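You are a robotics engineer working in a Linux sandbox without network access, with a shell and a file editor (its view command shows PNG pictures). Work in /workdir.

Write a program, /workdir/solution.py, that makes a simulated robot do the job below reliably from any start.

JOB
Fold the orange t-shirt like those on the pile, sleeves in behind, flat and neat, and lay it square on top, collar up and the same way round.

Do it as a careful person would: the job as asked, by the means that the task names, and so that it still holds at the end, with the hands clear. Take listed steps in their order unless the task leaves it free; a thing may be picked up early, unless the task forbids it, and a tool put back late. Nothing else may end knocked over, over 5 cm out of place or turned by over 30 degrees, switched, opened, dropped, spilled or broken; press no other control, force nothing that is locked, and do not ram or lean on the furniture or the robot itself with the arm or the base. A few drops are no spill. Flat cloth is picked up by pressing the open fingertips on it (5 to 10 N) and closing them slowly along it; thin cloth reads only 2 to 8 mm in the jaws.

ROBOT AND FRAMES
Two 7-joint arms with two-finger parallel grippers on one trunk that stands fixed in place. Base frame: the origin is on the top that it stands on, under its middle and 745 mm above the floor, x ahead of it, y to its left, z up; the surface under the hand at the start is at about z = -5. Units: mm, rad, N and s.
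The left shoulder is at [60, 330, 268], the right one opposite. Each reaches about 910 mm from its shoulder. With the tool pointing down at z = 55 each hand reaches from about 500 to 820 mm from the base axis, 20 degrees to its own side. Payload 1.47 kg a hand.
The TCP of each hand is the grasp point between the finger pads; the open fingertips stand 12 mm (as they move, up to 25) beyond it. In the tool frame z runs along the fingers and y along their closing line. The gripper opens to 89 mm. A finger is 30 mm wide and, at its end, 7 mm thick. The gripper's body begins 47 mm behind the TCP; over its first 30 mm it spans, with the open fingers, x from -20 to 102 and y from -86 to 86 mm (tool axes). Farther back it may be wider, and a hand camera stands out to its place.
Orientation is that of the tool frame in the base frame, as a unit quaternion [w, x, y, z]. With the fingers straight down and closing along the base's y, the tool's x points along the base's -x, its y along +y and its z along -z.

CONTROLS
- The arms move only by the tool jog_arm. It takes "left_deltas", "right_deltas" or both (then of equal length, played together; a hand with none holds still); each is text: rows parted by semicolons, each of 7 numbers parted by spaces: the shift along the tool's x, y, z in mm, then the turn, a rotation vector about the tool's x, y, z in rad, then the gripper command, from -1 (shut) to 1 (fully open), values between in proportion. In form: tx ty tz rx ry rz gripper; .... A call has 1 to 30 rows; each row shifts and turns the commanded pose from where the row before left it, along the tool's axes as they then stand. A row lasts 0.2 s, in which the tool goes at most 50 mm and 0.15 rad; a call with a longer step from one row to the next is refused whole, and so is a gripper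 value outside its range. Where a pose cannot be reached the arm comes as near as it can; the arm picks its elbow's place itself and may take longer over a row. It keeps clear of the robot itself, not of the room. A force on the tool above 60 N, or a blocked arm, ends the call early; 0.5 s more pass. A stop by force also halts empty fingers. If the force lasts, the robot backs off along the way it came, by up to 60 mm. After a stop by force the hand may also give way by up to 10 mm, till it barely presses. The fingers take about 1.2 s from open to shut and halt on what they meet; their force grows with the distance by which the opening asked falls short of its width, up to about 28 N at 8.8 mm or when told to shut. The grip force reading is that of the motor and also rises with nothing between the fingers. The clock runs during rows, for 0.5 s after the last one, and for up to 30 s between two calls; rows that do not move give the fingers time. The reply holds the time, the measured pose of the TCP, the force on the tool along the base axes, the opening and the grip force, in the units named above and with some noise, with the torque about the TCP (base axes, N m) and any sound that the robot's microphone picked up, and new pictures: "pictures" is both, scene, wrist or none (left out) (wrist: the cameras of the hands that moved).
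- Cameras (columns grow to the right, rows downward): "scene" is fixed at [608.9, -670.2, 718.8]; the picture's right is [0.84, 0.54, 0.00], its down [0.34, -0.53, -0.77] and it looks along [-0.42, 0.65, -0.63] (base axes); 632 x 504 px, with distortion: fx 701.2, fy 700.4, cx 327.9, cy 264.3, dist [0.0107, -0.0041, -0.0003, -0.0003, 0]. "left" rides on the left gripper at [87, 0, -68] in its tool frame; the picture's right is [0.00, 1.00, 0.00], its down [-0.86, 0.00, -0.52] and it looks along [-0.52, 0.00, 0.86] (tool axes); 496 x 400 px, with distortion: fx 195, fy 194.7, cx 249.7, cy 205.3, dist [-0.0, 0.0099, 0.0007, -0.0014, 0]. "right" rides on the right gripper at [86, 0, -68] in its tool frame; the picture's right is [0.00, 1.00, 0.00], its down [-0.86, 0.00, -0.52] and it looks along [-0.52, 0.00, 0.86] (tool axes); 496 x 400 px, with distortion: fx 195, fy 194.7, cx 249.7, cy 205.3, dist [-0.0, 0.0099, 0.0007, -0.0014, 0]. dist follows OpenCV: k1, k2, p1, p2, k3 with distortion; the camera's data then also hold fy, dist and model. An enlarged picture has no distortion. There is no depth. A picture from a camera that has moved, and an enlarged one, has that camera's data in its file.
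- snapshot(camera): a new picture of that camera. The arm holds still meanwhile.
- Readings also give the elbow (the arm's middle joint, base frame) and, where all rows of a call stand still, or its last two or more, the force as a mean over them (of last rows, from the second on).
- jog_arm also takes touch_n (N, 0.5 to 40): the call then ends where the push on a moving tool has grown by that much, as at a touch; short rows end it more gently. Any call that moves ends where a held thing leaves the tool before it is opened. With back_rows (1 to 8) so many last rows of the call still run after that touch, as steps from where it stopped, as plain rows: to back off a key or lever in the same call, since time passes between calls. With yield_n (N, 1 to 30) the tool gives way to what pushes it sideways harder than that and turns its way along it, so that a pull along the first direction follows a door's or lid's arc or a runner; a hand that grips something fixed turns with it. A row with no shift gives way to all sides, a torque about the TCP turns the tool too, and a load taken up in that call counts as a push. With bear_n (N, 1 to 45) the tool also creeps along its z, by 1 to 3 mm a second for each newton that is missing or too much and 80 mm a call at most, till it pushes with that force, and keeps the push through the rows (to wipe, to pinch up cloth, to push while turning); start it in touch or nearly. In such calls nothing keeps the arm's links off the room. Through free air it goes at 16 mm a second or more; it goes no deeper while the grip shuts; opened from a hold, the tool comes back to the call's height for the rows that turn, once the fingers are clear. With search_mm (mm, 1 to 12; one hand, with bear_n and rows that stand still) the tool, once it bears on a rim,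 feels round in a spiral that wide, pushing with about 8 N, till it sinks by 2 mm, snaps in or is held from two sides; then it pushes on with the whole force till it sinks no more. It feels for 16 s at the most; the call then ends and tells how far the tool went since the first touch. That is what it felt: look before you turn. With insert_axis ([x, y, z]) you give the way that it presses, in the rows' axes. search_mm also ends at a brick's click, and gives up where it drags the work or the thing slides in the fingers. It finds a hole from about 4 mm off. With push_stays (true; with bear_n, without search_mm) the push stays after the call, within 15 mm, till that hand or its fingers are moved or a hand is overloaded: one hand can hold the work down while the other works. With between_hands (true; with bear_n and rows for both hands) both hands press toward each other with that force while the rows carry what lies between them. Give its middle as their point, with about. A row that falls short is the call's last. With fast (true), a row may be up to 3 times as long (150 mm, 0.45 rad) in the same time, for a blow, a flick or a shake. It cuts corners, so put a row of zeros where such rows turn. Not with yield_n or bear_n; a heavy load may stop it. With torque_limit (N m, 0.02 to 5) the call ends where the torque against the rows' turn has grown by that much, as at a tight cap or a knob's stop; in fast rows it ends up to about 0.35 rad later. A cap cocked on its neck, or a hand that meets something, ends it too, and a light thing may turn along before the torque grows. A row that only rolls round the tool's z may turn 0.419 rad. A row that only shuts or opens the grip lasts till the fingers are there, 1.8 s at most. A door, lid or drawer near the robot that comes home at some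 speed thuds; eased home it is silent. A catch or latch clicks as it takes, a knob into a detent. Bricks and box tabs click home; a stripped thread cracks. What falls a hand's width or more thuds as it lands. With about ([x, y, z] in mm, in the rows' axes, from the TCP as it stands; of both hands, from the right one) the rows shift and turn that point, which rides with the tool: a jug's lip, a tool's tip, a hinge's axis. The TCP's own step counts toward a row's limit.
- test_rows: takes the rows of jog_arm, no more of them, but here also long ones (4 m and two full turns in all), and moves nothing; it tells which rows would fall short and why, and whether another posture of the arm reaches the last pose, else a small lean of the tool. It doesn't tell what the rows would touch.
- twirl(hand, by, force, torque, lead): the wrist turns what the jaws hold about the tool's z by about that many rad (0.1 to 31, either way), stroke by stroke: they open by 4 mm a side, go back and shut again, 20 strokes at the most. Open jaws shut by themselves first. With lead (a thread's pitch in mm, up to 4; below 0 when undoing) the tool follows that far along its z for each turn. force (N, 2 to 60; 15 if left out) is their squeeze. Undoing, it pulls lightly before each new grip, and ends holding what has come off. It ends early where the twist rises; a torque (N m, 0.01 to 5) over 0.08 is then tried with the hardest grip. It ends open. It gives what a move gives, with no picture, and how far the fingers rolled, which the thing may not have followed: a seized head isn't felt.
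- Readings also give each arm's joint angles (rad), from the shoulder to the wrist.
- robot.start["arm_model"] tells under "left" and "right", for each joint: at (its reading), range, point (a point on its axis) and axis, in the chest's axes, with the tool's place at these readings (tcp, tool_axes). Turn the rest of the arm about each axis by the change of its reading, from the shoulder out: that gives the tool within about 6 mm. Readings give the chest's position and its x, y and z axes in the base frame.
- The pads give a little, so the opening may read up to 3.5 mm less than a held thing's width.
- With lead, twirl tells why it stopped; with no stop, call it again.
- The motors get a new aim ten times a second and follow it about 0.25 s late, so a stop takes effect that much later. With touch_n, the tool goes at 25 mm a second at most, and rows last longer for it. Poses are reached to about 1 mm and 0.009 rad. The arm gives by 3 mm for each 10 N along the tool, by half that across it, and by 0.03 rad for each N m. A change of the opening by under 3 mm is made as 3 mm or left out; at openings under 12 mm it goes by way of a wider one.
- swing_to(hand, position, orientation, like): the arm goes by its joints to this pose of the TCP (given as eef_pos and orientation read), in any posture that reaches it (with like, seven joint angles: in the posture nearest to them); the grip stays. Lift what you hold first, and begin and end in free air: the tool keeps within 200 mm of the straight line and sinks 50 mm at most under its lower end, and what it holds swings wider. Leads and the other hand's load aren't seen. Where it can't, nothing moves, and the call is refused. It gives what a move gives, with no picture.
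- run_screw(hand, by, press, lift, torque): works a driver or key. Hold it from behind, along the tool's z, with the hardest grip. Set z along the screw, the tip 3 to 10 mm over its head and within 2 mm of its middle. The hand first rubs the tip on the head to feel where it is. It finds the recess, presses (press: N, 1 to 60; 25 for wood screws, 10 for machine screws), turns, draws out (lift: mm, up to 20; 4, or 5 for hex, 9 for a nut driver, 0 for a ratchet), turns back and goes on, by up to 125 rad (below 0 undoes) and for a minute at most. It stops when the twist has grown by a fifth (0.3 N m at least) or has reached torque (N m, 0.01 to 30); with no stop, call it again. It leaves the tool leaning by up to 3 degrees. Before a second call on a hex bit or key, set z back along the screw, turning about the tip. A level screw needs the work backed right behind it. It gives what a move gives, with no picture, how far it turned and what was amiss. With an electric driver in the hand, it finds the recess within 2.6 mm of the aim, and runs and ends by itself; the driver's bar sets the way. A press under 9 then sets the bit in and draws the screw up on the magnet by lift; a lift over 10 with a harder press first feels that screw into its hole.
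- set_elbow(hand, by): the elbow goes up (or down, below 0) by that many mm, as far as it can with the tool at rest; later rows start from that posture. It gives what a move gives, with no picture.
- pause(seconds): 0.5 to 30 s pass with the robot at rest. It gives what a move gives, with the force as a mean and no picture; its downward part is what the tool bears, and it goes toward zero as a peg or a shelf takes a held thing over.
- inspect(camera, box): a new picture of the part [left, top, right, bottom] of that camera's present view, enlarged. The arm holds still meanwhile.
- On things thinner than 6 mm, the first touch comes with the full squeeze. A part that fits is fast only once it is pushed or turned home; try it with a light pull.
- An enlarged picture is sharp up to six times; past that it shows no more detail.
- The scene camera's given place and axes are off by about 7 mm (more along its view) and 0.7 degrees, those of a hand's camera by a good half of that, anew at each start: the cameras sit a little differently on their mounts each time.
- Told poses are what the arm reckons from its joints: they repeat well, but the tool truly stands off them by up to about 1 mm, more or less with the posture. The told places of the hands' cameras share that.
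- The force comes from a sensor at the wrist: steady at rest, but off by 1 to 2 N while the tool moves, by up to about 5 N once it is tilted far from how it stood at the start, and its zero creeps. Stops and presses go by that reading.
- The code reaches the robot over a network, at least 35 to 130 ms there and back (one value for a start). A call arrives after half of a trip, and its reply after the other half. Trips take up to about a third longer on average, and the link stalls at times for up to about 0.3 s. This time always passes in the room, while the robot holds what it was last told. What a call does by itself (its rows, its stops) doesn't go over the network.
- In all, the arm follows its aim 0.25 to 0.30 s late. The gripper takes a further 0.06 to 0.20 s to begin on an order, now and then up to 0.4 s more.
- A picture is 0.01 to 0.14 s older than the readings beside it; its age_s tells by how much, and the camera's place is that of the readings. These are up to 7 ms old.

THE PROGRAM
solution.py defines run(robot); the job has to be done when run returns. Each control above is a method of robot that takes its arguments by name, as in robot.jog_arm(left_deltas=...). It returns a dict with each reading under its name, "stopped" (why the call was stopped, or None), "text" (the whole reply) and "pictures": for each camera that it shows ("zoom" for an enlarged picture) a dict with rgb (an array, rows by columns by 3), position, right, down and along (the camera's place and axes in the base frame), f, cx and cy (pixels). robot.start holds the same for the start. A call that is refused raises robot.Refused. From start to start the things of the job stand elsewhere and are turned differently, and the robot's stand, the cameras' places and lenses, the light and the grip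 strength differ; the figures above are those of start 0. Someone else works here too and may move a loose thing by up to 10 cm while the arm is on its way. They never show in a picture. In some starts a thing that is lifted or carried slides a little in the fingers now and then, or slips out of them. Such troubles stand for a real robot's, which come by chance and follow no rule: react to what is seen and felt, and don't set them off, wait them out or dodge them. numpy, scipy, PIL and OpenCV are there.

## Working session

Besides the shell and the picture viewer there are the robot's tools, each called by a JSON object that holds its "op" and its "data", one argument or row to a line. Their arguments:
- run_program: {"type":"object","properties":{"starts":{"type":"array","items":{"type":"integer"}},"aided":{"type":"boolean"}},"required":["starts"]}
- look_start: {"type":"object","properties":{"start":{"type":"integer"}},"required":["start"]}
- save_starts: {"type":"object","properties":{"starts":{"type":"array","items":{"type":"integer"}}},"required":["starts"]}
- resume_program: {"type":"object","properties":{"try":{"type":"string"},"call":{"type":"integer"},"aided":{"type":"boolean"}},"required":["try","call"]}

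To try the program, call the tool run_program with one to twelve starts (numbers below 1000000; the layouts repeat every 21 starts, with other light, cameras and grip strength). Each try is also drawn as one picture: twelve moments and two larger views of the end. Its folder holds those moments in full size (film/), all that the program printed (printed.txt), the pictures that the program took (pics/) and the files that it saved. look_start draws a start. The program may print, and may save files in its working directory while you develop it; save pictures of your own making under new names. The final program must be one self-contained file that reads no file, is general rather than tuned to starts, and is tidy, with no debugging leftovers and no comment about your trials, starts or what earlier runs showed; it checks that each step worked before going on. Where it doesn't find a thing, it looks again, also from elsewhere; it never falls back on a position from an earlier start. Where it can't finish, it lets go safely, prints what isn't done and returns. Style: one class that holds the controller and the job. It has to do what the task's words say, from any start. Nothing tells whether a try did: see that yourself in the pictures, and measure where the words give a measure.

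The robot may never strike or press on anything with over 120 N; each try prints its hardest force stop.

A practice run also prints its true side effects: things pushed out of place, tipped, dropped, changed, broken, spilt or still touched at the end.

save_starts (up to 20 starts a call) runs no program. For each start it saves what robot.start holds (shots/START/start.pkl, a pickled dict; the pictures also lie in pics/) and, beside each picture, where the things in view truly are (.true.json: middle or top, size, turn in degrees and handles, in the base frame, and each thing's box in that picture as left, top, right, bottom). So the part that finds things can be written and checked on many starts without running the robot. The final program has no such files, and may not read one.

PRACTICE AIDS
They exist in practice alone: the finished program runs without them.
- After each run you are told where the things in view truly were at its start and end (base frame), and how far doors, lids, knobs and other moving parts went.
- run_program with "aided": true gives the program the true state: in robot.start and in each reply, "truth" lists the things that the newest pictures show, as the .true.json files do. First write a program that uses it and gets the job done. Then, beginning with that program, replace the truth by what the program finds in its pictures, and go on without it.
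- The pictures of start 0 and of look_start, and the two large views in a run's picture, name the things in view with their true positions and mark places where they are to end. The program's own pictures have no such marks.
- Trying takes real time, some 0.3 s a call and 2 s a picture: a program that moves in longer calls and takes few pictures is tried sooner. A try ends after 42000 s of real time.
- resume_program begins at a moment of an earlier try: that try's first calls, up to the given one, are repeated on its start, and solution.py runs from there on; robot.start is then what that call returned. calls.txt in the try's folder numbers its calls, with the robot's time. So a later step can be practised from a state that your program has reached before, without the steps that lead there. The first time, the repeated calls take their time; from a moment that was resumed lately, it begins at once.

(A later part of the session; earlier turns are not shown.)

View /workdir/dev/m.png

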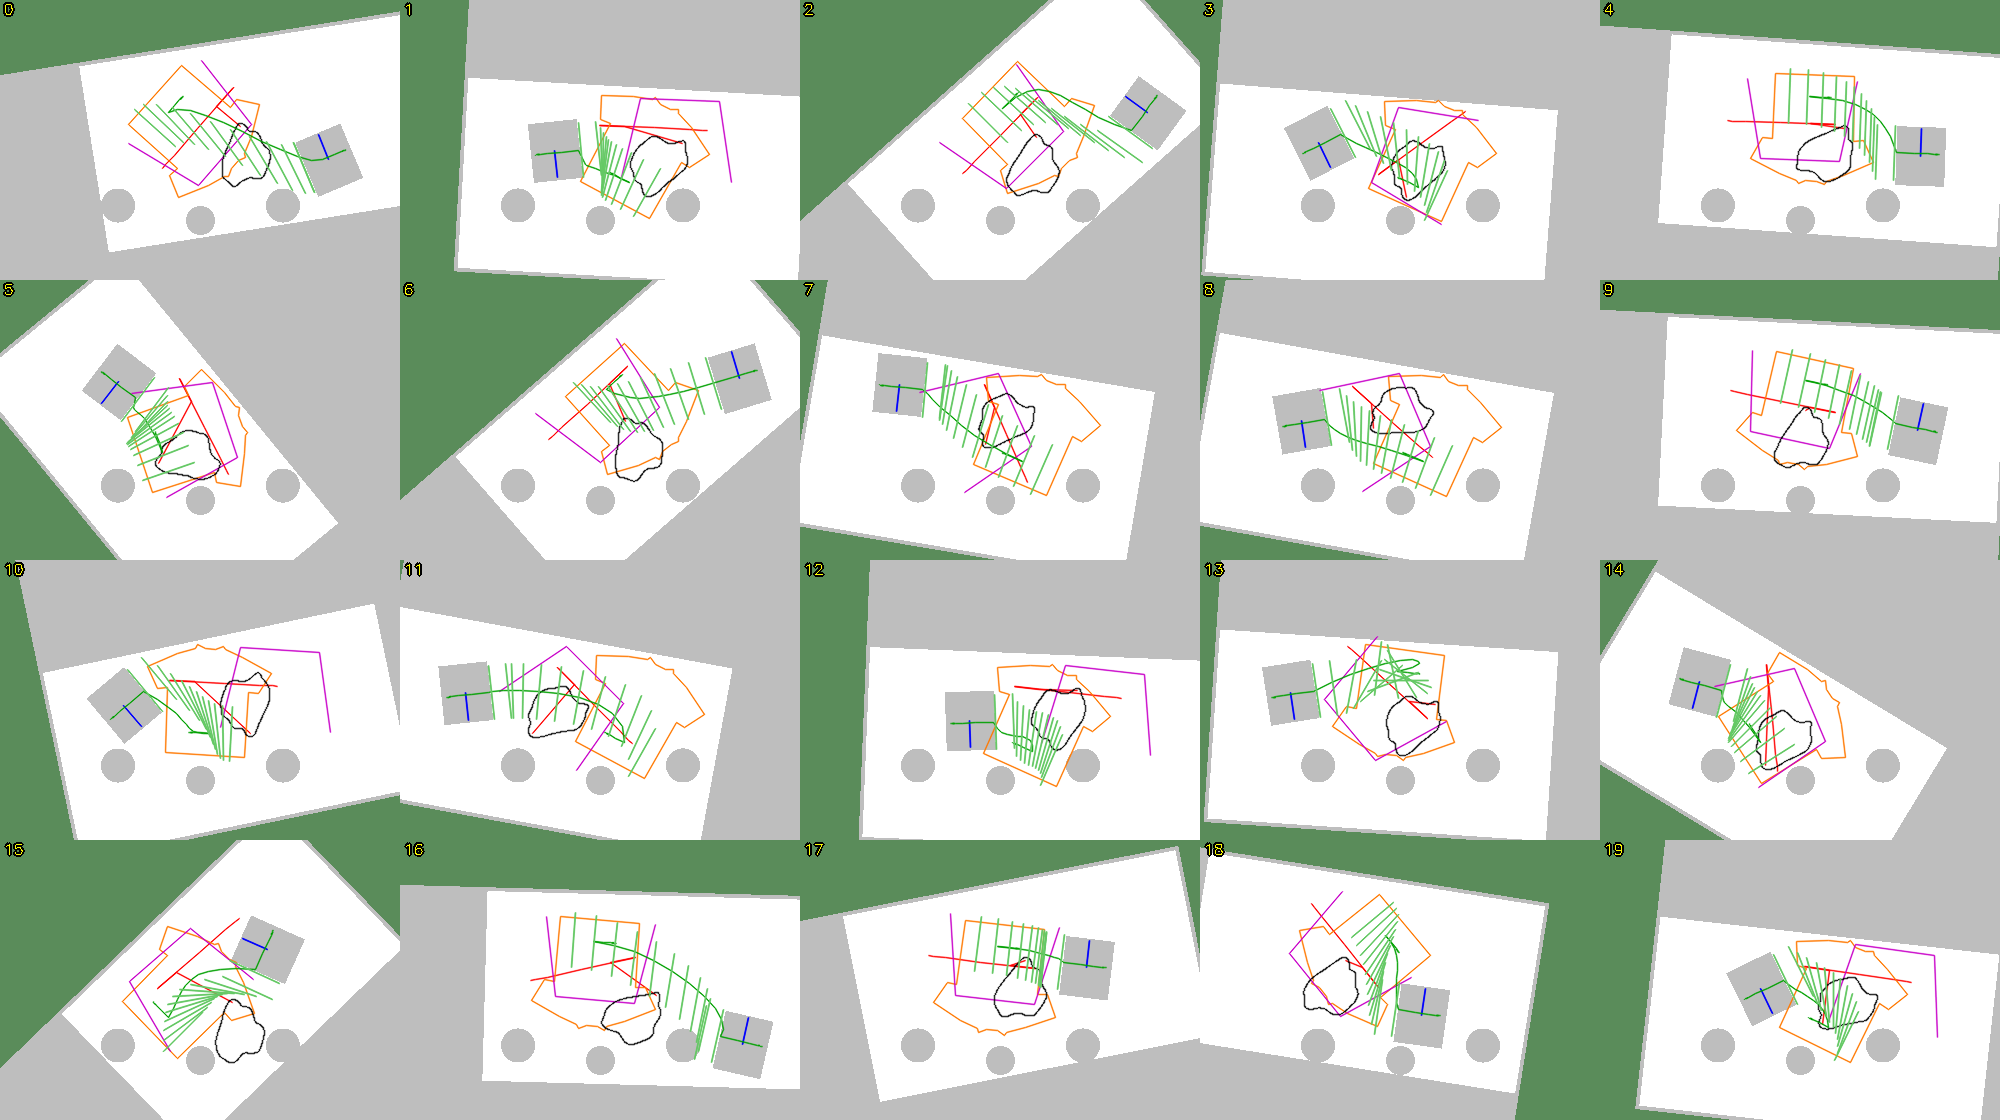

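```bash
cd /workdir && wc -l src/* dev/*.py && cat src/a_head.py src/b_cloth.py
```

```text
   267 src/a_head.py
   131 src/b_cloth.py
   269 src/c_arm.py
   130 src/d_see.py
   377 src/e_job.py
    63 src/z_dev.py
   172 dev/base.py
    26 dev/coll.py
   129 dev/core.py
    35 dev/dry.py
     4 dev/ed.py
     4 dev/exp.py
    87 dev/exp024.py
    41 dev/exp040.py
    12 dev/fin.py
    42 dev/fitballs.py
    10 dev/lib.py
    50 dev/mock.py
    15 dev/mont.py
    32 dev/plan.py
    12 dev/pv.py
    12 dev/rows.py
    22 dev/show.py
    14 dev/slv.py
    12 dev/surv.py
     8 dev/two.py
    11 dev/view.py
    18 dev/why.py
  2005 total
"""Fold the orange t-shirt and lay it on the pile of folded shirts.

The shirt is shaken out and laid face down, its sides and sleeves are folded
in, the collar half is folded over the hem half, and the folded shirt is slid
up onto the pile. The hand cameras check every step.

Lengths are in mm and angles in rad. A frame is (x, y, heading) on the table.
A waypoint is (x, y, height over the table, yaw, tilt x, tilt y, opening) of
the shut fingertips, and a track is an array of waypoints.
"""
import itertools

import cv2
import numpy as np
from scipy.optimize import least_squares
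from scipy.spatial import cKDTree
from scipy.spatial.transform import Rotation

HANDS = ("left", "right")
OTHER = {"left": "right", "right": "left"}
UP = np.array([0.0, 0.0, 1.0])
QUARTER = np.pi / 2
ROUNDS = 5

# The arm's link lengths, and the hand camera's place (from the fingertips) and axes in the tool's axes.
TIP, TOOL, WRIST, FOREARM, UPPER_ARM, FOREARM_DIP = 25.0, 272.0, 76.0, 351.0, 298.0, 0.22
CAMERA = np.array([87.0, 0.0, -93.0])
CAMERA_AXES = np.array([[0, 1, 0], [-0.857, 0, -0.515], [-0.515, 0, 0.857]])

# Balls around the hand: centre from the fingertips, radius, and the share of the opening that it moves by.
HAND_BALLS = np.array([
    [0, 2, -20, 16, 0.5], [0, -2, -20, 16, -0.5], [0, 31, -82, 16, 0.45], [0, -31, -82, 16, -0.45],
    [0, 28, -130, 22, 0], [0, -28, -130, 22, 0], [88, 0, -103, 15, 0],
    [0, 0, -192, 42, 0], [0, 0, -240, 42, 0], [0, 0, -287, 42, 0]])
RADII = np.r_[HAND_BALLS[:, 3], 50, 42, 46, 66, 90, 70, 70]

# The trunk's foot, bracket and mast, as rods: two ends and a radius.
TRUNK = (((0, 0, 0), (0, 0, 40), 58), ((-80, 0, 90), (35, 0, 90), 36), ((15, 0, 0), (-130, 0, 800), 20))

# Half of the flat shirt's outline, from the middle of its hem: toward the collar, and to the side.
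HALF_SHIRT = np.array([[0, 159], [260, 162], [256, 202], [341, 247], [399, 130], [424, 60], [438, 52],
                       [424, 22]], float)
SHIRT = np.vstack([HALF_SHIRT, HALF_SHIRT[::-1] * [1, -1]])
HEM, SLEEVE, LENGTH = HALF_SHIRT[0], HALF_SHIRT[3], HALF_SHIRT[6, 0]
CORNERS = np.array([HEM, HEM * (1, -1)])


# -------------------------------------------------------------------- geometry

def norm(v):
    return np.linalg.norm(v, axis=-1)


def unit(v):
    return v / np.maximum(norm(v), 1e-9)[..., None]


def dot(a, b):
    return np.sum(a * b, axis=-1)


def heading(v):
    return np.arctan2(v[..., 1], v[..., 0])


def toward(angle):
    return np.stack([np.cos(angle), np.sin(angle)], -1)


def wrap(angle, about=0.0, period=2 * np.pi):
    return (angle - about + period / 2) % period - period / 2 + about


def turned(vectors, angle):
    vectors = np.asarray(vectors, float)
    return vectors[..., :1] * toward(angle) + vectors[..., 1:2] * toward(angle + QUARTER)


def to_base(frame, points):
    """Points given in a frame, in the base's axes."""
    return frame[..., :2] + turned(points, frame[..., 2])


def to_frame(frame, points):
    """Points given in the base's axes, in a frame."""
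    return turned(points - frame[..., :2], -frame[..., 2])


def at_height(places, z):
    return np.concatenate([places, np.full(places.shape[:-1] + (1,), z)], -1)


def mesh(*axes):
    return np.stack(np.meshgrid(*axes, indexing="ij"), -1)


def box(half):
    """The corners of a box about the origin."""
    return np.array([[1, 1], [-1, 1], [-1, -1], [1, -1]]) * np.asarray(half, float)


def outside_box(points, half):
    """How far points lie outside a box about the origin; below zero inside it."""
    over = np.abs(points) - half
    return norm(np.maximum(over, 0)) + np.minimum(over.max(-1), 0)


def to_rod(points, first, second):
    """How far points lie from the line between two ends."""
    points, rod = points - first, np.subtract(second, first)
    return norm(points - np.clip(points @ rod / (rod @ rod), 0, 1)[..., None] * rod)


def along_outline(corners, spacing):
    """Evenly spaced points on a closed outline."""
    loop = np.vstack([corners, corners[:1]]).astype(float)
    run_up = np.r_[0, np.cumsum(norm(np.diff(loop, axis=0)))]
    at = np.arange(0, run_up[-1], spacing)
    return np.stack([np.interp(at, run_up, column) for column in loop.T], -1)


def area(outline):
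    return cv2.contourArea(outline.astype(np.float32))


def depth_in(outline, points):
    """How far points lie inside an outline; below zero outside it."""
    outline = outline.astype(np.float32)
    return np.array([cv2.pointPolygonTest(outline, point, True) for point in points.tolist()])


def centroid(outline):
    moments = cv2.moments(outline.astype(np.float32))
    return np.array([moments["m10"], moments["m01"]]) / moments["m00"]


# -------------------------------------------------------------------- tracks

def way(place, height, yaw, tilt=(0, 0), opening=0.0):
    return np.array([place[0], place[1], height, yaw, tilt[0], tilt[1], opening], float)


def raised(waypoint, height):
    """The waypoint, lifted to at least a height."""
    return np.r_[waypoint[:2], max(waypoint[2], height), waypoint[3:]]


def placed(frame, track):
    """A track given in a frame, in the base's axes."""
    track = np.asarray(track)
    return np.c_[to_base(frame, track[:, :2]), track[:, 2], track[:, 3] + frame[2],
                 turned(track[:, 4:6], frame[2]), track[:, 6]]


def subdivide(track, parts):
    """The track with each leg cut into equal parts."""
    at = np.linspace(0, len(track) - 1, (len(track) - 1) * parts + 1)
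    return np.stack([np.interp(at, np.arange(len(track)), column) for column in np.transpose(track)], -1)


def tool_axes(track):
    """The tool's axes, as columns, at each waypoint: straight down at its yaw, then tilted."""
    tilt = Rotation.from_rotvec(np.c_[track[:, 5], -track[:, 4], np.zeros(len(track))])
    down = Rotation.from_rotvec(np.pi * np.c_[toward(track[:, 3] / 2), np.zeros(len(track))])
    return (tilt * down).as_matrix()


# -------------------------------------------------------------------- pictures

def camera_of(picture, mount=np.zeros(6)):
    """A picture's camera, as its place and its axes in rows, corrected for how it sits on its mount."""
    axes = np.array([picture["right"], picture["down"], picture["along"]])
    return picture["position"] + mount[3:] @ axes, Rotation.from_rotvec(mount[:3] / 500).as_matrix() @ axes


def pixels_of(picture, rays):
    """The pixels at which rays, given in the camera's axes, show."""
    x, y = (rays[..., axis] / np.maximum(rays[..., 2], 1) for axis in (0, 1))
    k1, k2, p1, p2, k3 = picture.get("dist", np.zeros(5))
    r = np.minimum(x * x + y * y, 4)
    gain = 1 + r * (k1 + r * (k2 + r * k3))
    column = picture["f"] * (x * gain + 2 * p1 * x * y + p2 * (r + 2 * x * x)) + picture["cx"]
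    row = picture.get("fy", picture["f"]) * (y * gain + p1 * (r + 2 * y * y) + 2 * p2 * x * y) + picture["cy"]
    return np.clip(np.stack([column, row], -1), -1e4, 1e4)


def rays_of(picture, pixels):
    """The rays, in the camera's axes, through pixels of a hand camera's whole picture."""
    lens = np.array([[picture["f"], 0, picture["cx"]], [0, picture["fy"], picture["cy"]], [0, 0, 1]])
    flat = cv2.undistortPoints(np.array(pixels, float)[:, None], lens, np.array(picture["dist"], float))
    return at_height(flat[:, 0], 1.0)


def land(camera, rays, z):
    """Where a camera's rays meet a level plane."""
    position, axes = camera
    rays = rays @ axes
    return position[:2] + rays[:, :2] * (z - position[2]) / np.minimum(rays[:, 2:], -0.05)


def in_view(pixels):
    """How far pixels lie inside that part of a hand camera's picture which the open hand leaves free."""
    across, row = np.abs(pixels[..., 0] - 248), pixels[..., 1]
    return np.min([248 - across, row, 325 - row, np.maximum(238 - row, 72 - across)], axis=0)


def tints(picture, camera, points):
    """How warm and how green, on a log scale, a picture shows points of the base frame; nan where it doesn't."""
    light = np.log(cv2.GaussianBlur(picture["rgb"].astype(np.float32), (0, 0), 0.8) + 6)
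    tint = light @ np.array([[1, -0.5], [0, 1], [-1, -0.5]], np.float32)
    pixels = pixels_of(picture, (points - camera[0]) @ camera[1].T).astype(np.float32)
    seen = cv2.remap(tint, pixels, None, cv2.INTER_LINEAR, borderValue=(np.nan, np.nan))
    if "dist" in picture:
        seen[in_view(pixels) < 0] = np.nan
    return seen


def edges_of(picture):
    """The rays through a picture's edges, and those one pixel farther along them, the bright side on the left."""
    down, right = np.gradient(cv2.GaussianBlur(picture["rgb"][..., 2].astype(np.float32), (0, 0), 1.2))
    strong = cv2.Canny((50 * right).astype(np.int16), (50 * down).astype(np.int16), 100, 150, L2gradient=True) > 0
    pixels = np.argwhere(strong)[:, ::-1]
    along = unit(np.c_[-down[strong], right[strong]])
    free = in_view(pixels) > 3
    return rays_of(picture, pixels[free]), rays_of(picture, (pixels + along)[free])


def outline_of(places, mask):
    """The outline of the largest patch in a map, anticlockwise in steps of 2 mm; None if there is no large one."""
    mask = cv2.morphologyEx(mask.astype(np.uint8), cv2.MORPH_OPEN, np.ones((3, 3), np.uint8))
    mask = cv2.morphologyEx(mask, cv2.MORPH_CLOSE, np.ones((5, 5), np.uint8))
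    patches = [places[patch[:, 0, 1], patch[:, 0, 0]]
               for patch in cv2.findContours(mask, cv2.RETR_EXTERNAL, cv2.CHAIN_APPROX_NONE)[0]]
    largest = max(patches, key=area, default=None)
    if largest is None or area(largest) < 10000:
        return None
    return along_outline(np.mean([np.roll(largest, shift, 0) for shift in range(-2, 3)], 0), 2)


def rectangle_around(points, normals, inner):
    """The heading and the four sides' offsets of the rectangle around the inner places that most edges lie on."""
    found = []
    for angle in np.arange(0, QUARTER, 0.01):
        votes, offsets = 0, []
        for normal in angle + QUARTER * np.arange(4):
            least = (inner @ toward(normal)).max()
            facing = points[np.abs(wrap(normals - normal)) < 0.12]
            counts = np.histogram(facing @ toward(normal), 200, (least, least + 1200))[0]
            counts = np.convolve(counts, [1, 2, 2, 2, 1], "same") + 100 * (np.arange(200) == 5)
            votes += counts.max()
            offsets.append(least + 6 * counts.argmax() + 3)
        found.append((votes, angle, *offsets))
    return np.array(max(found)[1:])


def fit_box(outline, about):
    """The frame and half size of the box that an outline's sides lie on, its heading near a given one."""
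    tangents = np.roll(outline, -8, 0) - np.roll(outline, 8, 0)
    angle = np.angle(np.sum(np.exp(4j * heading(tangents)))) / 4
    for spread in (0.25, 0.15):
        off = wrap(heading(tangents) - angle, 0, QUARTER)
        angle += off[np.abs(off) < spread].mean()
    angle = wrap(angle, about, QUARTER)
    low, high = np.percentile(turned(outline, -angle), [5, 95], axis=0)
    return np.r_[turned((low + high) / 2, angle), angle], (high - low) / 2


# -------------------------------------------------------------------- the shirt's outline

def corners_of(outline, least=0.8):
    """The indices of an outline's outward corners."""
    bend = wrap(heading(np.roll(outline, -15, 0) - outline) - heading(outline - np.roll(outline, 15, 0)))
    sharpest = np.max([np.roll(bend, shift) for shift in range(-15, 16)], 0)
    return np.flatnonzero((bend == sharpest) & (bend > least))


def outermost(points, direction):
    return points[np.argmax(points @ np.asarray(direction, float))]


def find_hem(outline, about):
    """The frame of a hem that lies free, heading into the shirt about as given, and its two corners; else None."""
    found = []
    for first, second in itertools.permutations(corners_of(outline), 2):
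        edge = np.roll(outline, -first, 0)[:(second - first) % len(outline) + 1]
        frame = np.r_[(edge[0] + edge[-1]) / 2, heading(edge[-1] - edge[0]) + QUARTER]
        sides = np.array([outline[first - 55] - edge[0], outline[(second + 55) % len(outline)] - edge[-1]])
        faults = np.r_[abs(norm(edge[-1] - edge[0]) - 2 * HEM[1] + 12) / 35, abs(len(edge) - HEM[1]) / 25,
                       np.abs(to_frame(frame, edge)[:, 0]).max() / 35, np.abs(wrap(heading(sides) - frame[2])) / 0.6]
        if faults.max() < 1 and abs(wrap(frame[2] - about)) < 0.6:
            found.append((faults.sum(), frame, edge[[0, -1]]))
    if not found:
        return None
    _, frame, ends = min(found, key=lambda option: option[0])
    return frame, np.array([outermost(outline[norm(outline - end) < 25], turned((-1, side), frame[2]))
                            for end, side in zip(ends, (1, -1))])


def fit_points(points, outline, frame):
    """The frame near a given one that lays points on an outline."""
    near, scale = cKDTree(outline), np.array([1, 1, 0.005])
    return least_squares(lambda trial: np.r_[near.query(to_base(trial, points))[0], 0.5 * (trial - frame) / scale],
                         frame, loss="cauchy", f_scale=6, x_scale=scale, max_nfev=60).x


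# -------------------------------------------------------------------- the hands' tracks

def pinch(place, yaw, opening):
    return [way(place, 3, yaw, opening=opening), way(place, 9, yaw)]


def release(waypoint, onward, opening=26):
    """Opens the fingers a little, brushes the cloth out of them and leaves upward."""
    return [waypoint + way(share * np.asarray(onward), rise, 0, opening=opening)
            for share, rise in ((0, 0), (1, 6), (1, 70))]


def trail(place, yaw, lane, turn):
    """Lifts the shirt by one spot, turns it and trails it out along a lane, so that its far end comes first."""
    lay = [way((along, 0), height, yaw + turn - lane[2])
           for along, height in ((140, 530), (40, 420), (260, 130), (400, 55), (450, 14))]
    return [np.vstack([*pinch(place, yaw, 28), way(place, 200, yaw), placed(lane, lay + release(lay[-1], (20, 0), 32))])]


def hang_by_ends(ends, site):
    """Variants of lifting the shirt by both ends, the left one first, and laying its hem at a site's origin."""
    for (left, right), twist in itertools.product((ends, ends[::-1]), (0, 0.7, -0.7)):
        yaw, half = heading(left - right), 0.48 * norm(left - right)
        turn = wrap(QUARTER, yaw - site[2])
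        tracks = []
        for end, side in ((left, 1), (right, -1)):
            lay = [way((along, side * half), height, turn + twist)
                   for along, height in ((10, 400), (-20, 350), (220, 50), (320, 14))]
            tracks.append(np.vstack([*pinch(end, yaw + twist, 28), way(end, 150, yaw + twist),
                                     placed(site, lay + release(lay[-1], (0, 0), 40))]))
        yield tracks


def lay_by_hem(site, half=145.0):
    """Lays down the shirt that hangs from its hem, collar first, and draws it on a little to unroll the collar."""
    lay = [[way((LENGTH + 65, across), 470, QUARTER), way((LENGTH + 50, across), 425, QUARTER),
            way((150, across), 75, QUARTER), way((10, across), 14, QUARTER, (0.5, 0))] for across in (half, -half)]
    return [placed(site, track + release(track[-1], (-15, 0))) for track in lay]


def hang_by_hem(hem, corners, site):
    """Peels the shirt off the table by its hem and lays it down at a site on its other face."""
    spots = corners + turned([(2, -14), (2, 14)], hem[2])
    yaw = hem[2] + QUARTER
    tracks = []
    for spot, lay in zip(spots, lay_by_hem(site, norm(spots[0] - spots[1]) / 2 - 1)[::-1]):
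        lay[:, 3] = yaw + wrap(site[2] - hem[2] + np.pi)
        tracks.append(np.vstack([*pinch(spot, yaw, 30), way(spot + 150 * toward(hem[2]), 465, yaw), lay]))
    return tracks


def fold_over(place, end, yaw, opening, height, tilt):
    """Takes the cloth's edge at a place and carries it over in an arch."""
    onward, span = unit(end - place), norm(end - place)
    arch = [way(place + (end - place) * (1 - np.cos(np.pi * share)) / 2,
                8 + (height - 8) * share + 0.36 * span * np.sin(np.pi * share), yaw, -tilt * share * onward)
            for share in np.arange(1, 7) / 6]
    return np.array(pinch(place, yaw, opening) + arch + release(arch[-1], 22 * onward, 24))


def fold_side(frame, outline, crease):
    """Variants of folding a side in by its hem corner and its sleeve. The outline is given in the shirt's frame."""
    side = np.sign(crease)
    spots = [outermost(outline, (-1, side)) + (14, -2 * side), outermost(outline, (0.3, side)) + (-4, -5 * side)]
    for twists in ((0, 0), (0.35, 0), (-0.35, 0), (0, 0.35), (0, -0.35)):
        yield [placed(frame, fold_over(spot, spot * (1, -1) + (0, 2 * crease + 5 * side), twist, 30, 14, 0.55))
               for spot, twist in zip(spots, twists)]


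def fold_down(frame, outline):
    """Variants of folding the collar half over the hem half by the shoulders."""
    chest = outline[np.abs(outline[:, 0] - 360) < 20, 1]
    spots = [np.array([outline[np.abs(outline[:, 1] - across) < 3, 0].max() - 12, across])
             for across in (chest.max() - 17, chest.min() + 17)]
    for twists in ((0, 0), (0.6, -0.6), (-0.6, 0.6), (0.6, 0.6), (-0.6, -0.6)):
        tracks = [fold_over(spot, np.array([20, spot[1]]), QUARTER + twist, 50, 22, 0.4)
                  for spot, twist in zip(spots, twists)]
        yield [placed(frame, track + way((0, 0), 0, 0, (0, splay))) for track, splay in zip(tracks, (-0.12, 0.12))]


def scoop(side, half):
    """Slips one finger under a side of the folded shirt as the other comes down on it, in that shirt's frame."""
    track = [way((10, side * (half - inward)), height, 0, (0, -0.42 * side), opening)
             for inward, height, opening in ((17, 10.6, 56), (25, 9.3, 38), (33, 6.5, 20), (33, 6.5, 0))]
    return np.vstack([subdivide(track[:3], 4), track[3]])


def hoist(side, half):
    """Raises the scooped side so far that only the other side still rests."""
    return np.array([way((10, side * (half - 24 - rise ** 2 / 190)), rise + 8, 0, (0, -0.42 * side))
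                     for rise in (20, 50, 90, 125)])
```

```bash
cd /workdir && cat src/c_arm.py
```

```text
class ShirtFolder:
    """The controller of both arms and the steps of the job. A step that fails raises RuntimeError."""

    def __init__(self, robot):
        self.robot = robot
        self.reading = robot.start
        chest = np.array(robot.start["chest position"])
        self.shoulder = {hand: chest + robot.start["arm_model"][hand]["point"][1] for hand in HANDS}
        self.lens = {hand: robot.start["pictures"][hand] for hand in HANDS}
        self.mount = {hand: np.zeros(6) for hand in HANDS}
        self.white = {hand: np.zeros(2) for hand in HANDS}
        self.table_z = -5.0
        self.edges = self.walls = np.zeros((0, 3))
        self.pile = self.pile_half = self.pile_shape = None
        self.shirt = self.frame = self.face_up = None
        self.pile_height = 40.0
        self.taken = {}
        self.surveys = 0
        self.state = {hand: self.read_state(hand) for hand in HANDS}

    # ---------------------------------------------------------------- the arms' geometry

    def azimuth(self, hand, place):
        return heading(place[..., :2] - self.shoulder[hand][:2])

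    def tips(self, track):
        return track[..., :3] + self.table_z * UP

    def links(self, hand, tips, fingers):
        """Elbow, wrist and forearm axis with the elbow up, and by how much the pose strains the arm."""
        shoulder = self.shoulder[hand]
        flange = tips - TOOL * fingers
        out = unit((flange - shoulder) * [1, 1, 0])
        forearm = out
        for _ in range(3):
            wrist = flange - WRIST * unit(forearm - fingers * dot(forearm, fingers)[..., None] + 0.05 * out)
            span = norm(wrist - shoulder)
            line = unit(wrist - shoulder)
            foot = (UPPER_ARM ** 2 - FOREARM ** 2 + span ** 2) / (2 * span)
            rise = np.sqrt(np.maximum(UPPER_ARM ** 2 - foot ** 2, 0))
            above = unit(UP - line * line[..., 2:])
            elbow = shoulder + line * foot[..., None] + above * rise[..., None]
            dip = (np.arctan2(rise, span - foot) + FOREARM_DIP)[..., None]
            forearm = line * np.cos(dip) - above * np.sin(dip)
        bend = dot(fingers, -line * np.sin(dip) - above * np.cos(dip))
        strain = np.max([200 - span, span - 628, 115 - dot(wrist - shoulder, out), 150 * (0.2 - bend)], axis=0)
        return elbow, wrist, forearm, strain

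    def lean(self, hand, track, steps=31):
        """The track with the tool leant toward or away from the shoulder as far as reaching it takes."""
        track, chosen = track.copy(), np.arange(len(track))
        for extra in (np.zeros(1), np.linspace(-1, 1, steps)):
            extra = 1.5 * extra * np.abs(extra)
            tilts = track[chosen, None, 4:6] + extra[:, None] * toward(self.azimuth(hand, track[chosen]))[:, None]
            angle = norm(tilts)[..., None]
            fingers = np.concatenate([unit(tilts) * np.sin(angle), -np.cos(angle)], -1)
            strain = np.maximum(self.links(hand, self.tips(track[chosen])[:, None], fingers)[3], 0)
            track[chosen, 4:6] = tilts[np.arange(len(chosen)), np.argmin(strain + np.abs(extra), axis=1)]
            chosen = chosen[strain[:, 0] > 0]
            if not chosen.size:
                break
        return track

    def body(self, hand, track, parts=3):
        """Along a track: the centres of the balls around the arm, and its room to its limits and to fixed things."""
        wanted = subdivide(track, parts)
        track = self.lean(hand, wanted)
        tips, axes = self.tips(track), tool_axes(track)
        elbow, wrist, forearm, strain = self.links(hand, tips, axes[:, :, 2])
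        shoulder = self.shoulder[hand]
        arm = [wrist, wrist - 80 * forearm, wrist - 160 * forearm, wrist - 250 * forearm, elbow,
               (2 * elbow + shoulder) / 3, (elbow + 2 * shoulder) / 3]
        balls = HAND_BALLS[:, :3] + track[:, 6, None, None] * HAND_BALLS[:, 4:] * (0, 1, 0)
        centres = np.concatenate([tips[:, None] + balls @ axes.transpose(0, 2, 1), np.stack(arm, 1)], 1)
        offset = tips - TOOL * axes[:, :, 2] - wrist
        roll = wrap(np.arctan2(dot(offset, axes[:, :, 1]), dot(offset, axes[:, :, 0])),
                    track[:, 3] - self.azimuth(hand, track))
        heights = centres[..., 2] - self.table_z
        room = [200 * (2.95 - np.abs(roll)), 99 - 20 * np.maximum(strain, 0),
                45 + 4 * track[:, 2] - 200 * norm(track[:, 4:6] - wanted[:, 4:6]),
                3 * (heights - RADII - 10)[:, 2:].min(1)]
        room += [(wall[2] - centres[..., :2] @ wall[:2] - RADII - 15).min(1) for wall in self.walls]
        other = self.shoulder[OTHER[hand]]
        room.append((to_rod(centres, shoulder * (1 - UP), shoulder) - 84 - RADII)[:, :len(HAND_BALLS)].min(1))
        room += [(to_rod(centres, foot, top) - radius - RADII).min(1)
                 for foot, top, radius in ((other * (1 - UP), other, 84), *TRUNK)]
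        if self.pile is not None:
            gaps = np.hypot(np.maximum(self.to_pile(centres[..., :2]), 0), np.maximum(heights - self.pile_height, 0))
            room.append(3 * (gaps - RADII - 10)[:, 2:].min(1))
        return centres, np.min(room, axis=0)

    @staticmethod
    def room_between(first, second):
        """The room that two arms, as body gives them, have to each other and to all else at each moment."""
        gaps = norm(first[0][:, :, None] - second[0][:, None]) - RADII[:, None] - RADII
        return np.minimum(gaps.min((1, 2)), np.minimum(first[1], second[1]))

    def resting_places(self, hand):
        roll = np.clip(self.state[hand][3] - self.azimuth(hand, self.state[hand]), -1.6, 1.6)
        return [way(self.shoulder[hand][:2] + 270 * toward(angle), 420, angle + roll, opening=89)
                for angle in np.linspace(-2, 2, 11)]

    def aside(self, hand, busy):
        """Where a hand can wait, high up, while the other arm, as body gives it, works; and the room there."""
        state = self.state[hand]
        places = [way(state, 420, state[3], opening=89)] + self.resting_places(hand)
        rooms = [self.room_between((busy[0], np.inf), self.body(hand, [place])).min() for place in places]
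        best = np.argmax(np.minimum(rooms, 70) - 0.03 * norm(np.array(places)[:, :2] - state[:2]))
        return places[best], rooms[best]

    def assign(self, roles, shares=(1, 0.6, 0.2)):
        """Gives one or two tracks to the hands, either way round and with only a share of their tilt if need be.

        Returns the least room along them and each hand's track.
        """
        options, found = [[] for _ in roles], []
        for tilt in shares:
            for (role, listed), hand in itertools.product(zip(roles, options), HANDS):
                roll = role[:, 3] - self.azimuth(hand, role)
                first = np.ceil(-(roll.min() + roll.max()) / 2 / np.pi - 1)
                for turn in np.pi * np.array([first, first + 1]):
                    if np.abs(roll + turn).max() < max(3, np.ptp(roll) / 2 + 1.6):
                        track = np.c_[role[:, :3], role[:, 3] + turn, tilt * role[:, 4:6], role[:, 6]]
                        listed.append((hand, track, self.body(hand, track), tilt, np.abs(roll + turn).max()))
            for choice in itertools.product(*options):
                hands, tracks, bodies, tilts, rolls = zip(*choice)
                if len(set(hands)) == len(hands) and min(tilts) == tilt:
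                    room = (self.room_between(*bodies) if len(hands) == 2 else bodies[0][1]).min()
                    merit = min(room, 15) + 0.2 * min(room, 50) + 10 * sum(tilts) - sum(rolls)
                    found.append((merit, room, dict(zip(hands, tracks))))
            _, room, tracks = max(found, key=lambda option: option[0])
            if room > 15 or not np.vstack(roles)[:, 4:6].any():
                break
        return room, tracks

    def choose(self, variants):
        """Assigns the first of several variants of a job that leaves enough room, or else the roomiest."""
        found = []
        for roles in variants:
            found.append(self.assign(roles))
            if found[-1][0] > 15:
                break
        return max(found, key=lambda option: option[0])

    # ---------------------------------------------------------------- moving

    def read_pose(self, hand):
        w, x, y, z = self.reading[hand + "_orientation"]
        return np.array(self.reading[hand + "_eef_pos"], float), Rotation.from_quat([x, y, z, w]).as_matrix()

    def read_state(self, hand):
        """The waypoint at which the hand stands, its yaw unwound as the last joint is."""
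        position, axes = self.read_pose(hand)
        tilt = unit(axes[:2, 2]) * np.arccos(np.clip(-axes[2, 2], -1, 1))
        yaw = heading(Rotation.from_rotvec([-tilt[1], tilt[0], 0]).apply(axes[:, 0]))
        roll = np.sign(self.shoulder[hand][1]) * self.reading[hand + "_joint angles"][6]
        tip, opening = position + TIP * axes[:, 2], self.reading[hand + "_opening"]
        return way(tip, tip[2] - self.table_z, wrap(yaw, self.azimuth(hand, position) + roll), tilt,
                   opening if opening > 18 else 0)

    def rows(self, tracks, step, turn):
        """Cuts tracks into rows of equal duration: the TCP's place, its axes and the opening at each."""
        parts = 10
        dense = {hand: self.lean(hand, subdivide([self.state[hand], *track], parts), 121)
                 for hand, track in tracks.items()}
        cost = 1e-6
        for path in dense.values():
            turns = Rotation.from_matrix(tool_axes(path))
            cost = np.maximum(cost, norm(np.diff(path[:, :3], axis=0)) / step)
            cost = np.maximum(cost, (turns[:-1].inv() * turns[1:]).magnitude() / turn)
        clock = np.r_[0, np.cumsum(cost)]
        legs = [np.linspace(a, b, int(np.ceil(b - a)) + 1)[1:] for a, b in zip(clock[::parts], clock[parts::parts])]
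        rows = {}
        for hand, path in dense.items():
            path = np.stack([np.interp(np.concatenate(legs), clock, column) for column in path.T], -1)
            axes = tool_axes(path)
            openings = np.repeat([waypoint[6] for waypoint in tracks[hand]], [len(leg) for leg in legs])
            rows[hand] = list(zip(self.tips(path) - TIP * axes[:, :, 2], axes, openings))
        return rows

    def deltas(self, hand, rows):
        """Rows as the text that jog_arm takes."""
        position, axes = self.read_pose(hand)
        lines = []
        for next_position, next_axes, opening in rows:
            values = [*(next_position - position) @ axes, *Rotation.from_matrix(axes.T @ next_axes).as_rotvec(),
                      min(opening / 44.5 - 1, 1)]
            lines.append(" ".join(f"{value:.4f}" for value in values))
            position, axes = next_position, next_axes
        return ";".join(lines)

    def move(self, tracks, step=42.0, turn=0.125, **options):
        """Plays the hands' tracks together from where they stand."""
        rows = self.rows(tracks, step, turn)
        for first in range(0, len(next(iter(rows.values()))), 30):
            part = {hand: listed[first:first + 30] for hand, listed in rows.items()}
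            try:
                self.reading = self.robot.jog_arm(**{hand + "_deltas": self.deltas(hand, part[hand]) for hand in part},
                                                  **options)
                short = max(norm(self.read_pose(hand)[0] - part[hand][-1][0]) for hand in part)
                trouble = self.reading["stopped"] or (short > 15 and "bear_n" not in options and "a move fell short")
            except self.robot.Refused as refusal:
                trouble = str(refusal)
            if trouble:
                self.state = {hand: self.read_state(hand) for hand in HANDS}
                raise RuntimeError(trouble)
        for hand, track in tracks.items():
            self.state[hand] = np.array(track[-1])
            if "bear_n" in options:
                self.state[hand][:3] = self.read_state(hand)[:3]

    def travel(self, goals):
        """Brings both empty hands to waypoints through free air, by the way that leaves the most room."""
        options = []
        for hand in HANDS:
            start, goal = raised(self.state[hand], 100), raised(goals[hand], 100)
            vias = [(start + goal) / 2, start, goal, raised(start, goal[2]), raised(goal, start[2])]
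            for angle in self.azimuth(hand, np.array(vias[:3])):
                vias.append(way(self.shoulder[hand][:2] + 270 * toward(angle), 250, vias[0][3]))
            tracks = np.array([[self.state[hand], start, via, goal, goals[hand]] for via in vias])
            tracks[:, 2, 6] = goal[6]
            options.append([(rank, track, self.body(hand, track, 6)) for rank, track in enumerate(tracks)])
        found = []
        for choice in itertools.product(*options):
            ranks, tracks, bodies = zip(*choice)
            room = self.room_between(*bodies)
            found.append((np.sum(np.maximum(30 - room, 0) ** 2) + 20 * sum(ranks), room, tracks))
        _, room, tracks = min(found, key=lambda option: option[0])
        if room.min() < min(room[0], 0) - 10:
            raise RuntimeError("there is no free way for the arms")
        tracks = np.array(tracks)
        moving = np.abs(np.diff(tracks, axis=1)).max((0, 2)) > 1e-3
        if moving.any():
            self.move(dict(zip(HANDS, tracks[:, 1:][:, moving])))

    def straighten(self, hand):
        """Brings the elbow of an arm that stands in free air back over the line from shoulder to hand."""
        joints = self.reading[hand + "_joint angles"]
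        if abs(joints[2]) > 0.3:
            side, azimuth = np.sign(self.shoulder[hand][1]), self.azimuth(hand, self.state[hand])
            like = [-side * azimuth, joints[1], 0, joints[3], 0, joints[5], side * (self.state[hand][3] - azimuth)]
            try:
                self.reading = self.robot.swing_to(hand=hand, position=list(self.reading[hand + "_eef_pos"]),
                                                   orientation=list(self.reading[hand + "_orientation"]),
                                                   like=[float(angle) for angle in like])
            except self.robot.Refused:
                self.reading = self.robot.set_elbow(hand=hand, by=150)

    def touch(self, place, start, end):
        """The height at which shut fingertips, going down between two heights, touch something."""
        _, tracks = max((self.assign([np.array([way(place, start, yaw), way(place, max(end, 0), yaw)])])
                         for yaw in (0, QUARTER)), key=lambda option: min(option[0], 30))
        (hand, track), = tracks.items()
        self.approach(tracks, start)
        try:
            self.move({hand: [way(place, end, track[0, 3])]}, step=3, touch_n=3)
        except RuntimeError:
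            height = self.state[hand][2]
            self.move({hand: track[:1]})
            return height
        raise RuntimeError("the fingers felt nothing where a surface should be")

    def approach(self, tracks, height):
        """Brings hands over the starts of their tracks; a hand without one gets out of the way."""
        goals = {hand: raised(track[0], height) for hand, track in tracks.items()}
        for hand in set(HANDS) - set(tracks):
            goals[hand], _ = self.aside(hand, self.body(OTHER[hand], tracks[OTHER[hand]]))
        self.travel(goals)
```

```bash
cd /workdir && cat src/d_see.py
```

```text
    # ---------------------------------------------------------------- seeing

    def tint(self, shots, places, height):
        """How much warmer and greener than the table the shots, as (hand, picture), show places on average."""
        points = at_height(places, self.table_z + height)
        seen = np.array([tints(picture, camera_of(picture, self.mount[hand]), points) - self.white[hand]
                         for hand, picture in shots])
        return np.nansum(seen, 0) / np.maximum(np.isfinite(seen).sum(0), 1)

    def warmth(self, shots, centre, half, height):
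        """A map from above: its cells' places, and how warm in colour the things on the table are there."""
        places = centre + mesh(*[np.linspace(-half, half, 500)] * 2)
        return places, self.tint(shots, places, height)[..., 0] * (self.on_table(places) > 5)

    def on_table(self, places):
        return np.min(self.edges[:, 2] - places @ self.edges[:, :2].T, axis=-1, initial=1e3)

    def to_pile(self, places):
        return outside_box(to_frame(self.pile, places), self.pile_half + 8)

    def to_stands(self, places):
        return np.min([norm(places) - 58, *(norm(places - at[:2]) - 68 for at in self.shoulder.values())], axis=0)

    def clearance(self, places):
        """How far places lie from the table's edges, the robot's stands and the pile."""
        return np.min([self.on_table(places), self.to_stands(places), self.to_pile(places)], axis=0)

    def survey(self):
        """Turns both hands high over the table to see all of it, and the walls. Returns the shots."""
        shots = []
        if self.surveys:
            self.travel({hand: way(at[:2] + (300, -at[1] * (0.2, 0.5)[self.surveys % 2]), 450, -2.4, opening=89)
                         for hand, at in self.shoulder.items()})
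        else:
            shots += self.lens.items()
        self.surveys += 1
        starts = dict(self.state)
        for share in (0.8, 0.4, 0, -0.4):
            self.move({hand: [way(start, 450, share * start[3], opening=89)] * 2 for hand, start in starts.items()},
                      pictures="wrist")
            shots += [(hand, self.reading["pictures"][hand]) for hand in HANDS]
        return shots

    def find_pile(self, shots):
        """Finds the pile's rough place. Returns its outline."""
        places, warmth = self.warmth(shots, np.array([200, 0]), 900, self.pile_height)
        outline = outline_of(places, warmth < -0.33)
        if outline is None:
            raise RuntimeError("no pile of folded shirts is in sight")
        self.pile, self.pile_half = fit_box(outline, 0)
        return outline

    def read_room(self, shots):
        """Finds the cameras' colour casts, the pile's rough place, the table's edges and the walls."""
        ahead = at_height(mesh(np.arange(150, 450, 10.0), np.arange(-300, 300, 10.0)), self.table_z)
        for hand in HANDS:
            seen = [tints(picture, camera_of(picture), ahead) for taker, picture in shots if taker == hand]
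            self.white[hand] = np.nanmedian(seen, axis=(0, 1, 2))
        pile = self.find_pile(shots)
        self.find_table(shots, np.vstack([pile + 15 * unit(pile - self.pile[:2])]
                                         + [shoulder[:2] + box((30, 30)) for shoulder in self.shoulder.values()]))
        walls = []
        for side, edge in enumerate(self.edges):
            span = np.linspace(-self.edges[side - 1, 2], self.edges[side - 3, 2], 40)
            beyond = turned(mesh(edge[2] + np.arange(40, 140, 10), span), heading(edge))
            tint = self.tint(shots, beyond, 0)
            if np.mean(tint[..., 1] - tint[..., 0] / 2 > 0.07) > max(0.15, 3 * np.mean(tint[..., 0] > 0.2)):
                walls.append(edge + [0, 0, 15])
        self.walls = np.reshape(walls, (-1, 3))

    def find_table(self, shots, inner):
        """Fits the table's edges, and with them how each camera sits on its mount, to the edges in the shots."""
        edges = [edges_of(picture) for _, picture in shots]

        def landed(mounts, which=0):
            return np.vstack([land(camera_of(picture, mounts[HANDS.index(hand)]), rays[which], self.table_z)
                              for (hand, picture), rays in zip(shots, edges)])

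        def misses(guess):
            points = landed(guess[5:].reshape(2, 6))
            return (dot(points, toward(guess[0] + sides * QUARTER)) - guess[1 + sides]) / far

        told = np.zeros((2, 6))
        normals = heading(landed(told, 1) - landed(told)) - QUARTER
        eyes = np.repeat([picture["position"] for _, picture in shots], [len(rays[0]) for rays in edges], axis=0)
        far = np.maximum(norm(at_height(landed(told), self.table_z) - eyes) / 500, 1) ** 1.5
        guess = np.r_[rectangle_around(landed(told), normals, inner), told.ravel()]
        sides = np.round((normals - guess[0]) / QUARTER).astype(int) % 4
        kept = (np.abs(misses(guess)) < 18) & (np.abs(wrap(normals - guess[0], 0, QUARTER)) < 0.12)
        doubt = np.r_[0.1, [30] * 4, [3] * 12]
        fit = least_squares(lambda trial: np.r_[0.6 * np.arcsinh(misses(trial)[kept] / 2), (trial - guess) / doubt],
                            guess, max_nfev=12).x
        self.edges = np.c_[toward(fit[0] + QUARTER * np.arange(4)), fit[1:5]]
        self.mount = dict(zip(HANDS, fit[5:].reshape(2, 6)))

    def viewpoint(self, places):
        """The hand and the waypoint from which its camera sees some places best from above."""
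        centre = (places.min(0) + places.max(0)) / 2
        shifts = np.arange(-240, 241, 60)
        grid = mesh(shifts, shifts, (330, 400, 470), np.arange(-4, 5) * np.pi / 6, (0, 0.15, 0.3)).reshape(-1, 5)
        ways = np.c_[grid[:, :4], grid[:, 4:] * toward(grid[:, 3]), np.full(len(grid), 89)]
        axes = tool_axes(ways)
        ways[:, :2] += centre - (axes @ CAMERA)[:, :2]
        rays = (at_height(places, 0.0) - (ways[:, :3] + axes @ CAMERA)[:, None]) @ axes @ CAMERA_AXES.T
        sight = np.minimum(in_view(pixels_of(self.lens["left"], rays)).min(1), 10) - 0.06 * norm(grid[:, :2])
        ways, sight = ways[np.argsort(-sight)[:600]], -np.sort(-sight)[:600]
        found = []
        for hand in HANDS:
            reached = norm(self.lean(hand, ways) - ways) < 0.02
            merit = (sight + np.minimum(self.body(hand, ways, 1)[1], 45) - 200 * ~reached
                     - 1.5 * np.abs(ways[:, 3] - self.state[hand][3]) + 0.01 * ways[:, 2]
                     - 0.01 * norm(ways[:, :2] - self.shoulder[hand][:2]))
            found.append((merit.max(), hand, ways[merit.argmax()]))
        return max(found)[1:]

    def look(self, places, height=4.0, margin=50.0):
        """Takes an enlarged picture of some places from above and returns it as a map of warmth."""
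        centre = (places.min(0) + places.max(0)) / 2
        places = places[np.argmax(places @ toward(np.arange(16) * np.pi / 8).T, axis=0)]
        hand, waypoint = self.viewpoint(places)
        self.approach({hand: [waypoint]}, 0)
        for arm in HANDS:
            self.straighten(arm)
        position, axes = self.read_pose(hand)
        around = at_height(places + margin * unit(places - centre), self.table_z)
        pixels = pixels_of(self.lens[hand], ((around - position) @ axes - CAMERA - TIP * UP) @ CAMERA_AXES.T)
        part = np.clip([pixels.min(0), pixels.max(0)], 0, (495, 325)).astype(int).ravel().tolist()
        picture = self.robot.inspect(camera=hand, box=part)["pictures"]["zoom"]
        return self.warmth([(hand, picture)], centre, np.abs(around[:, :2] - centre).max() + 30, height)
```

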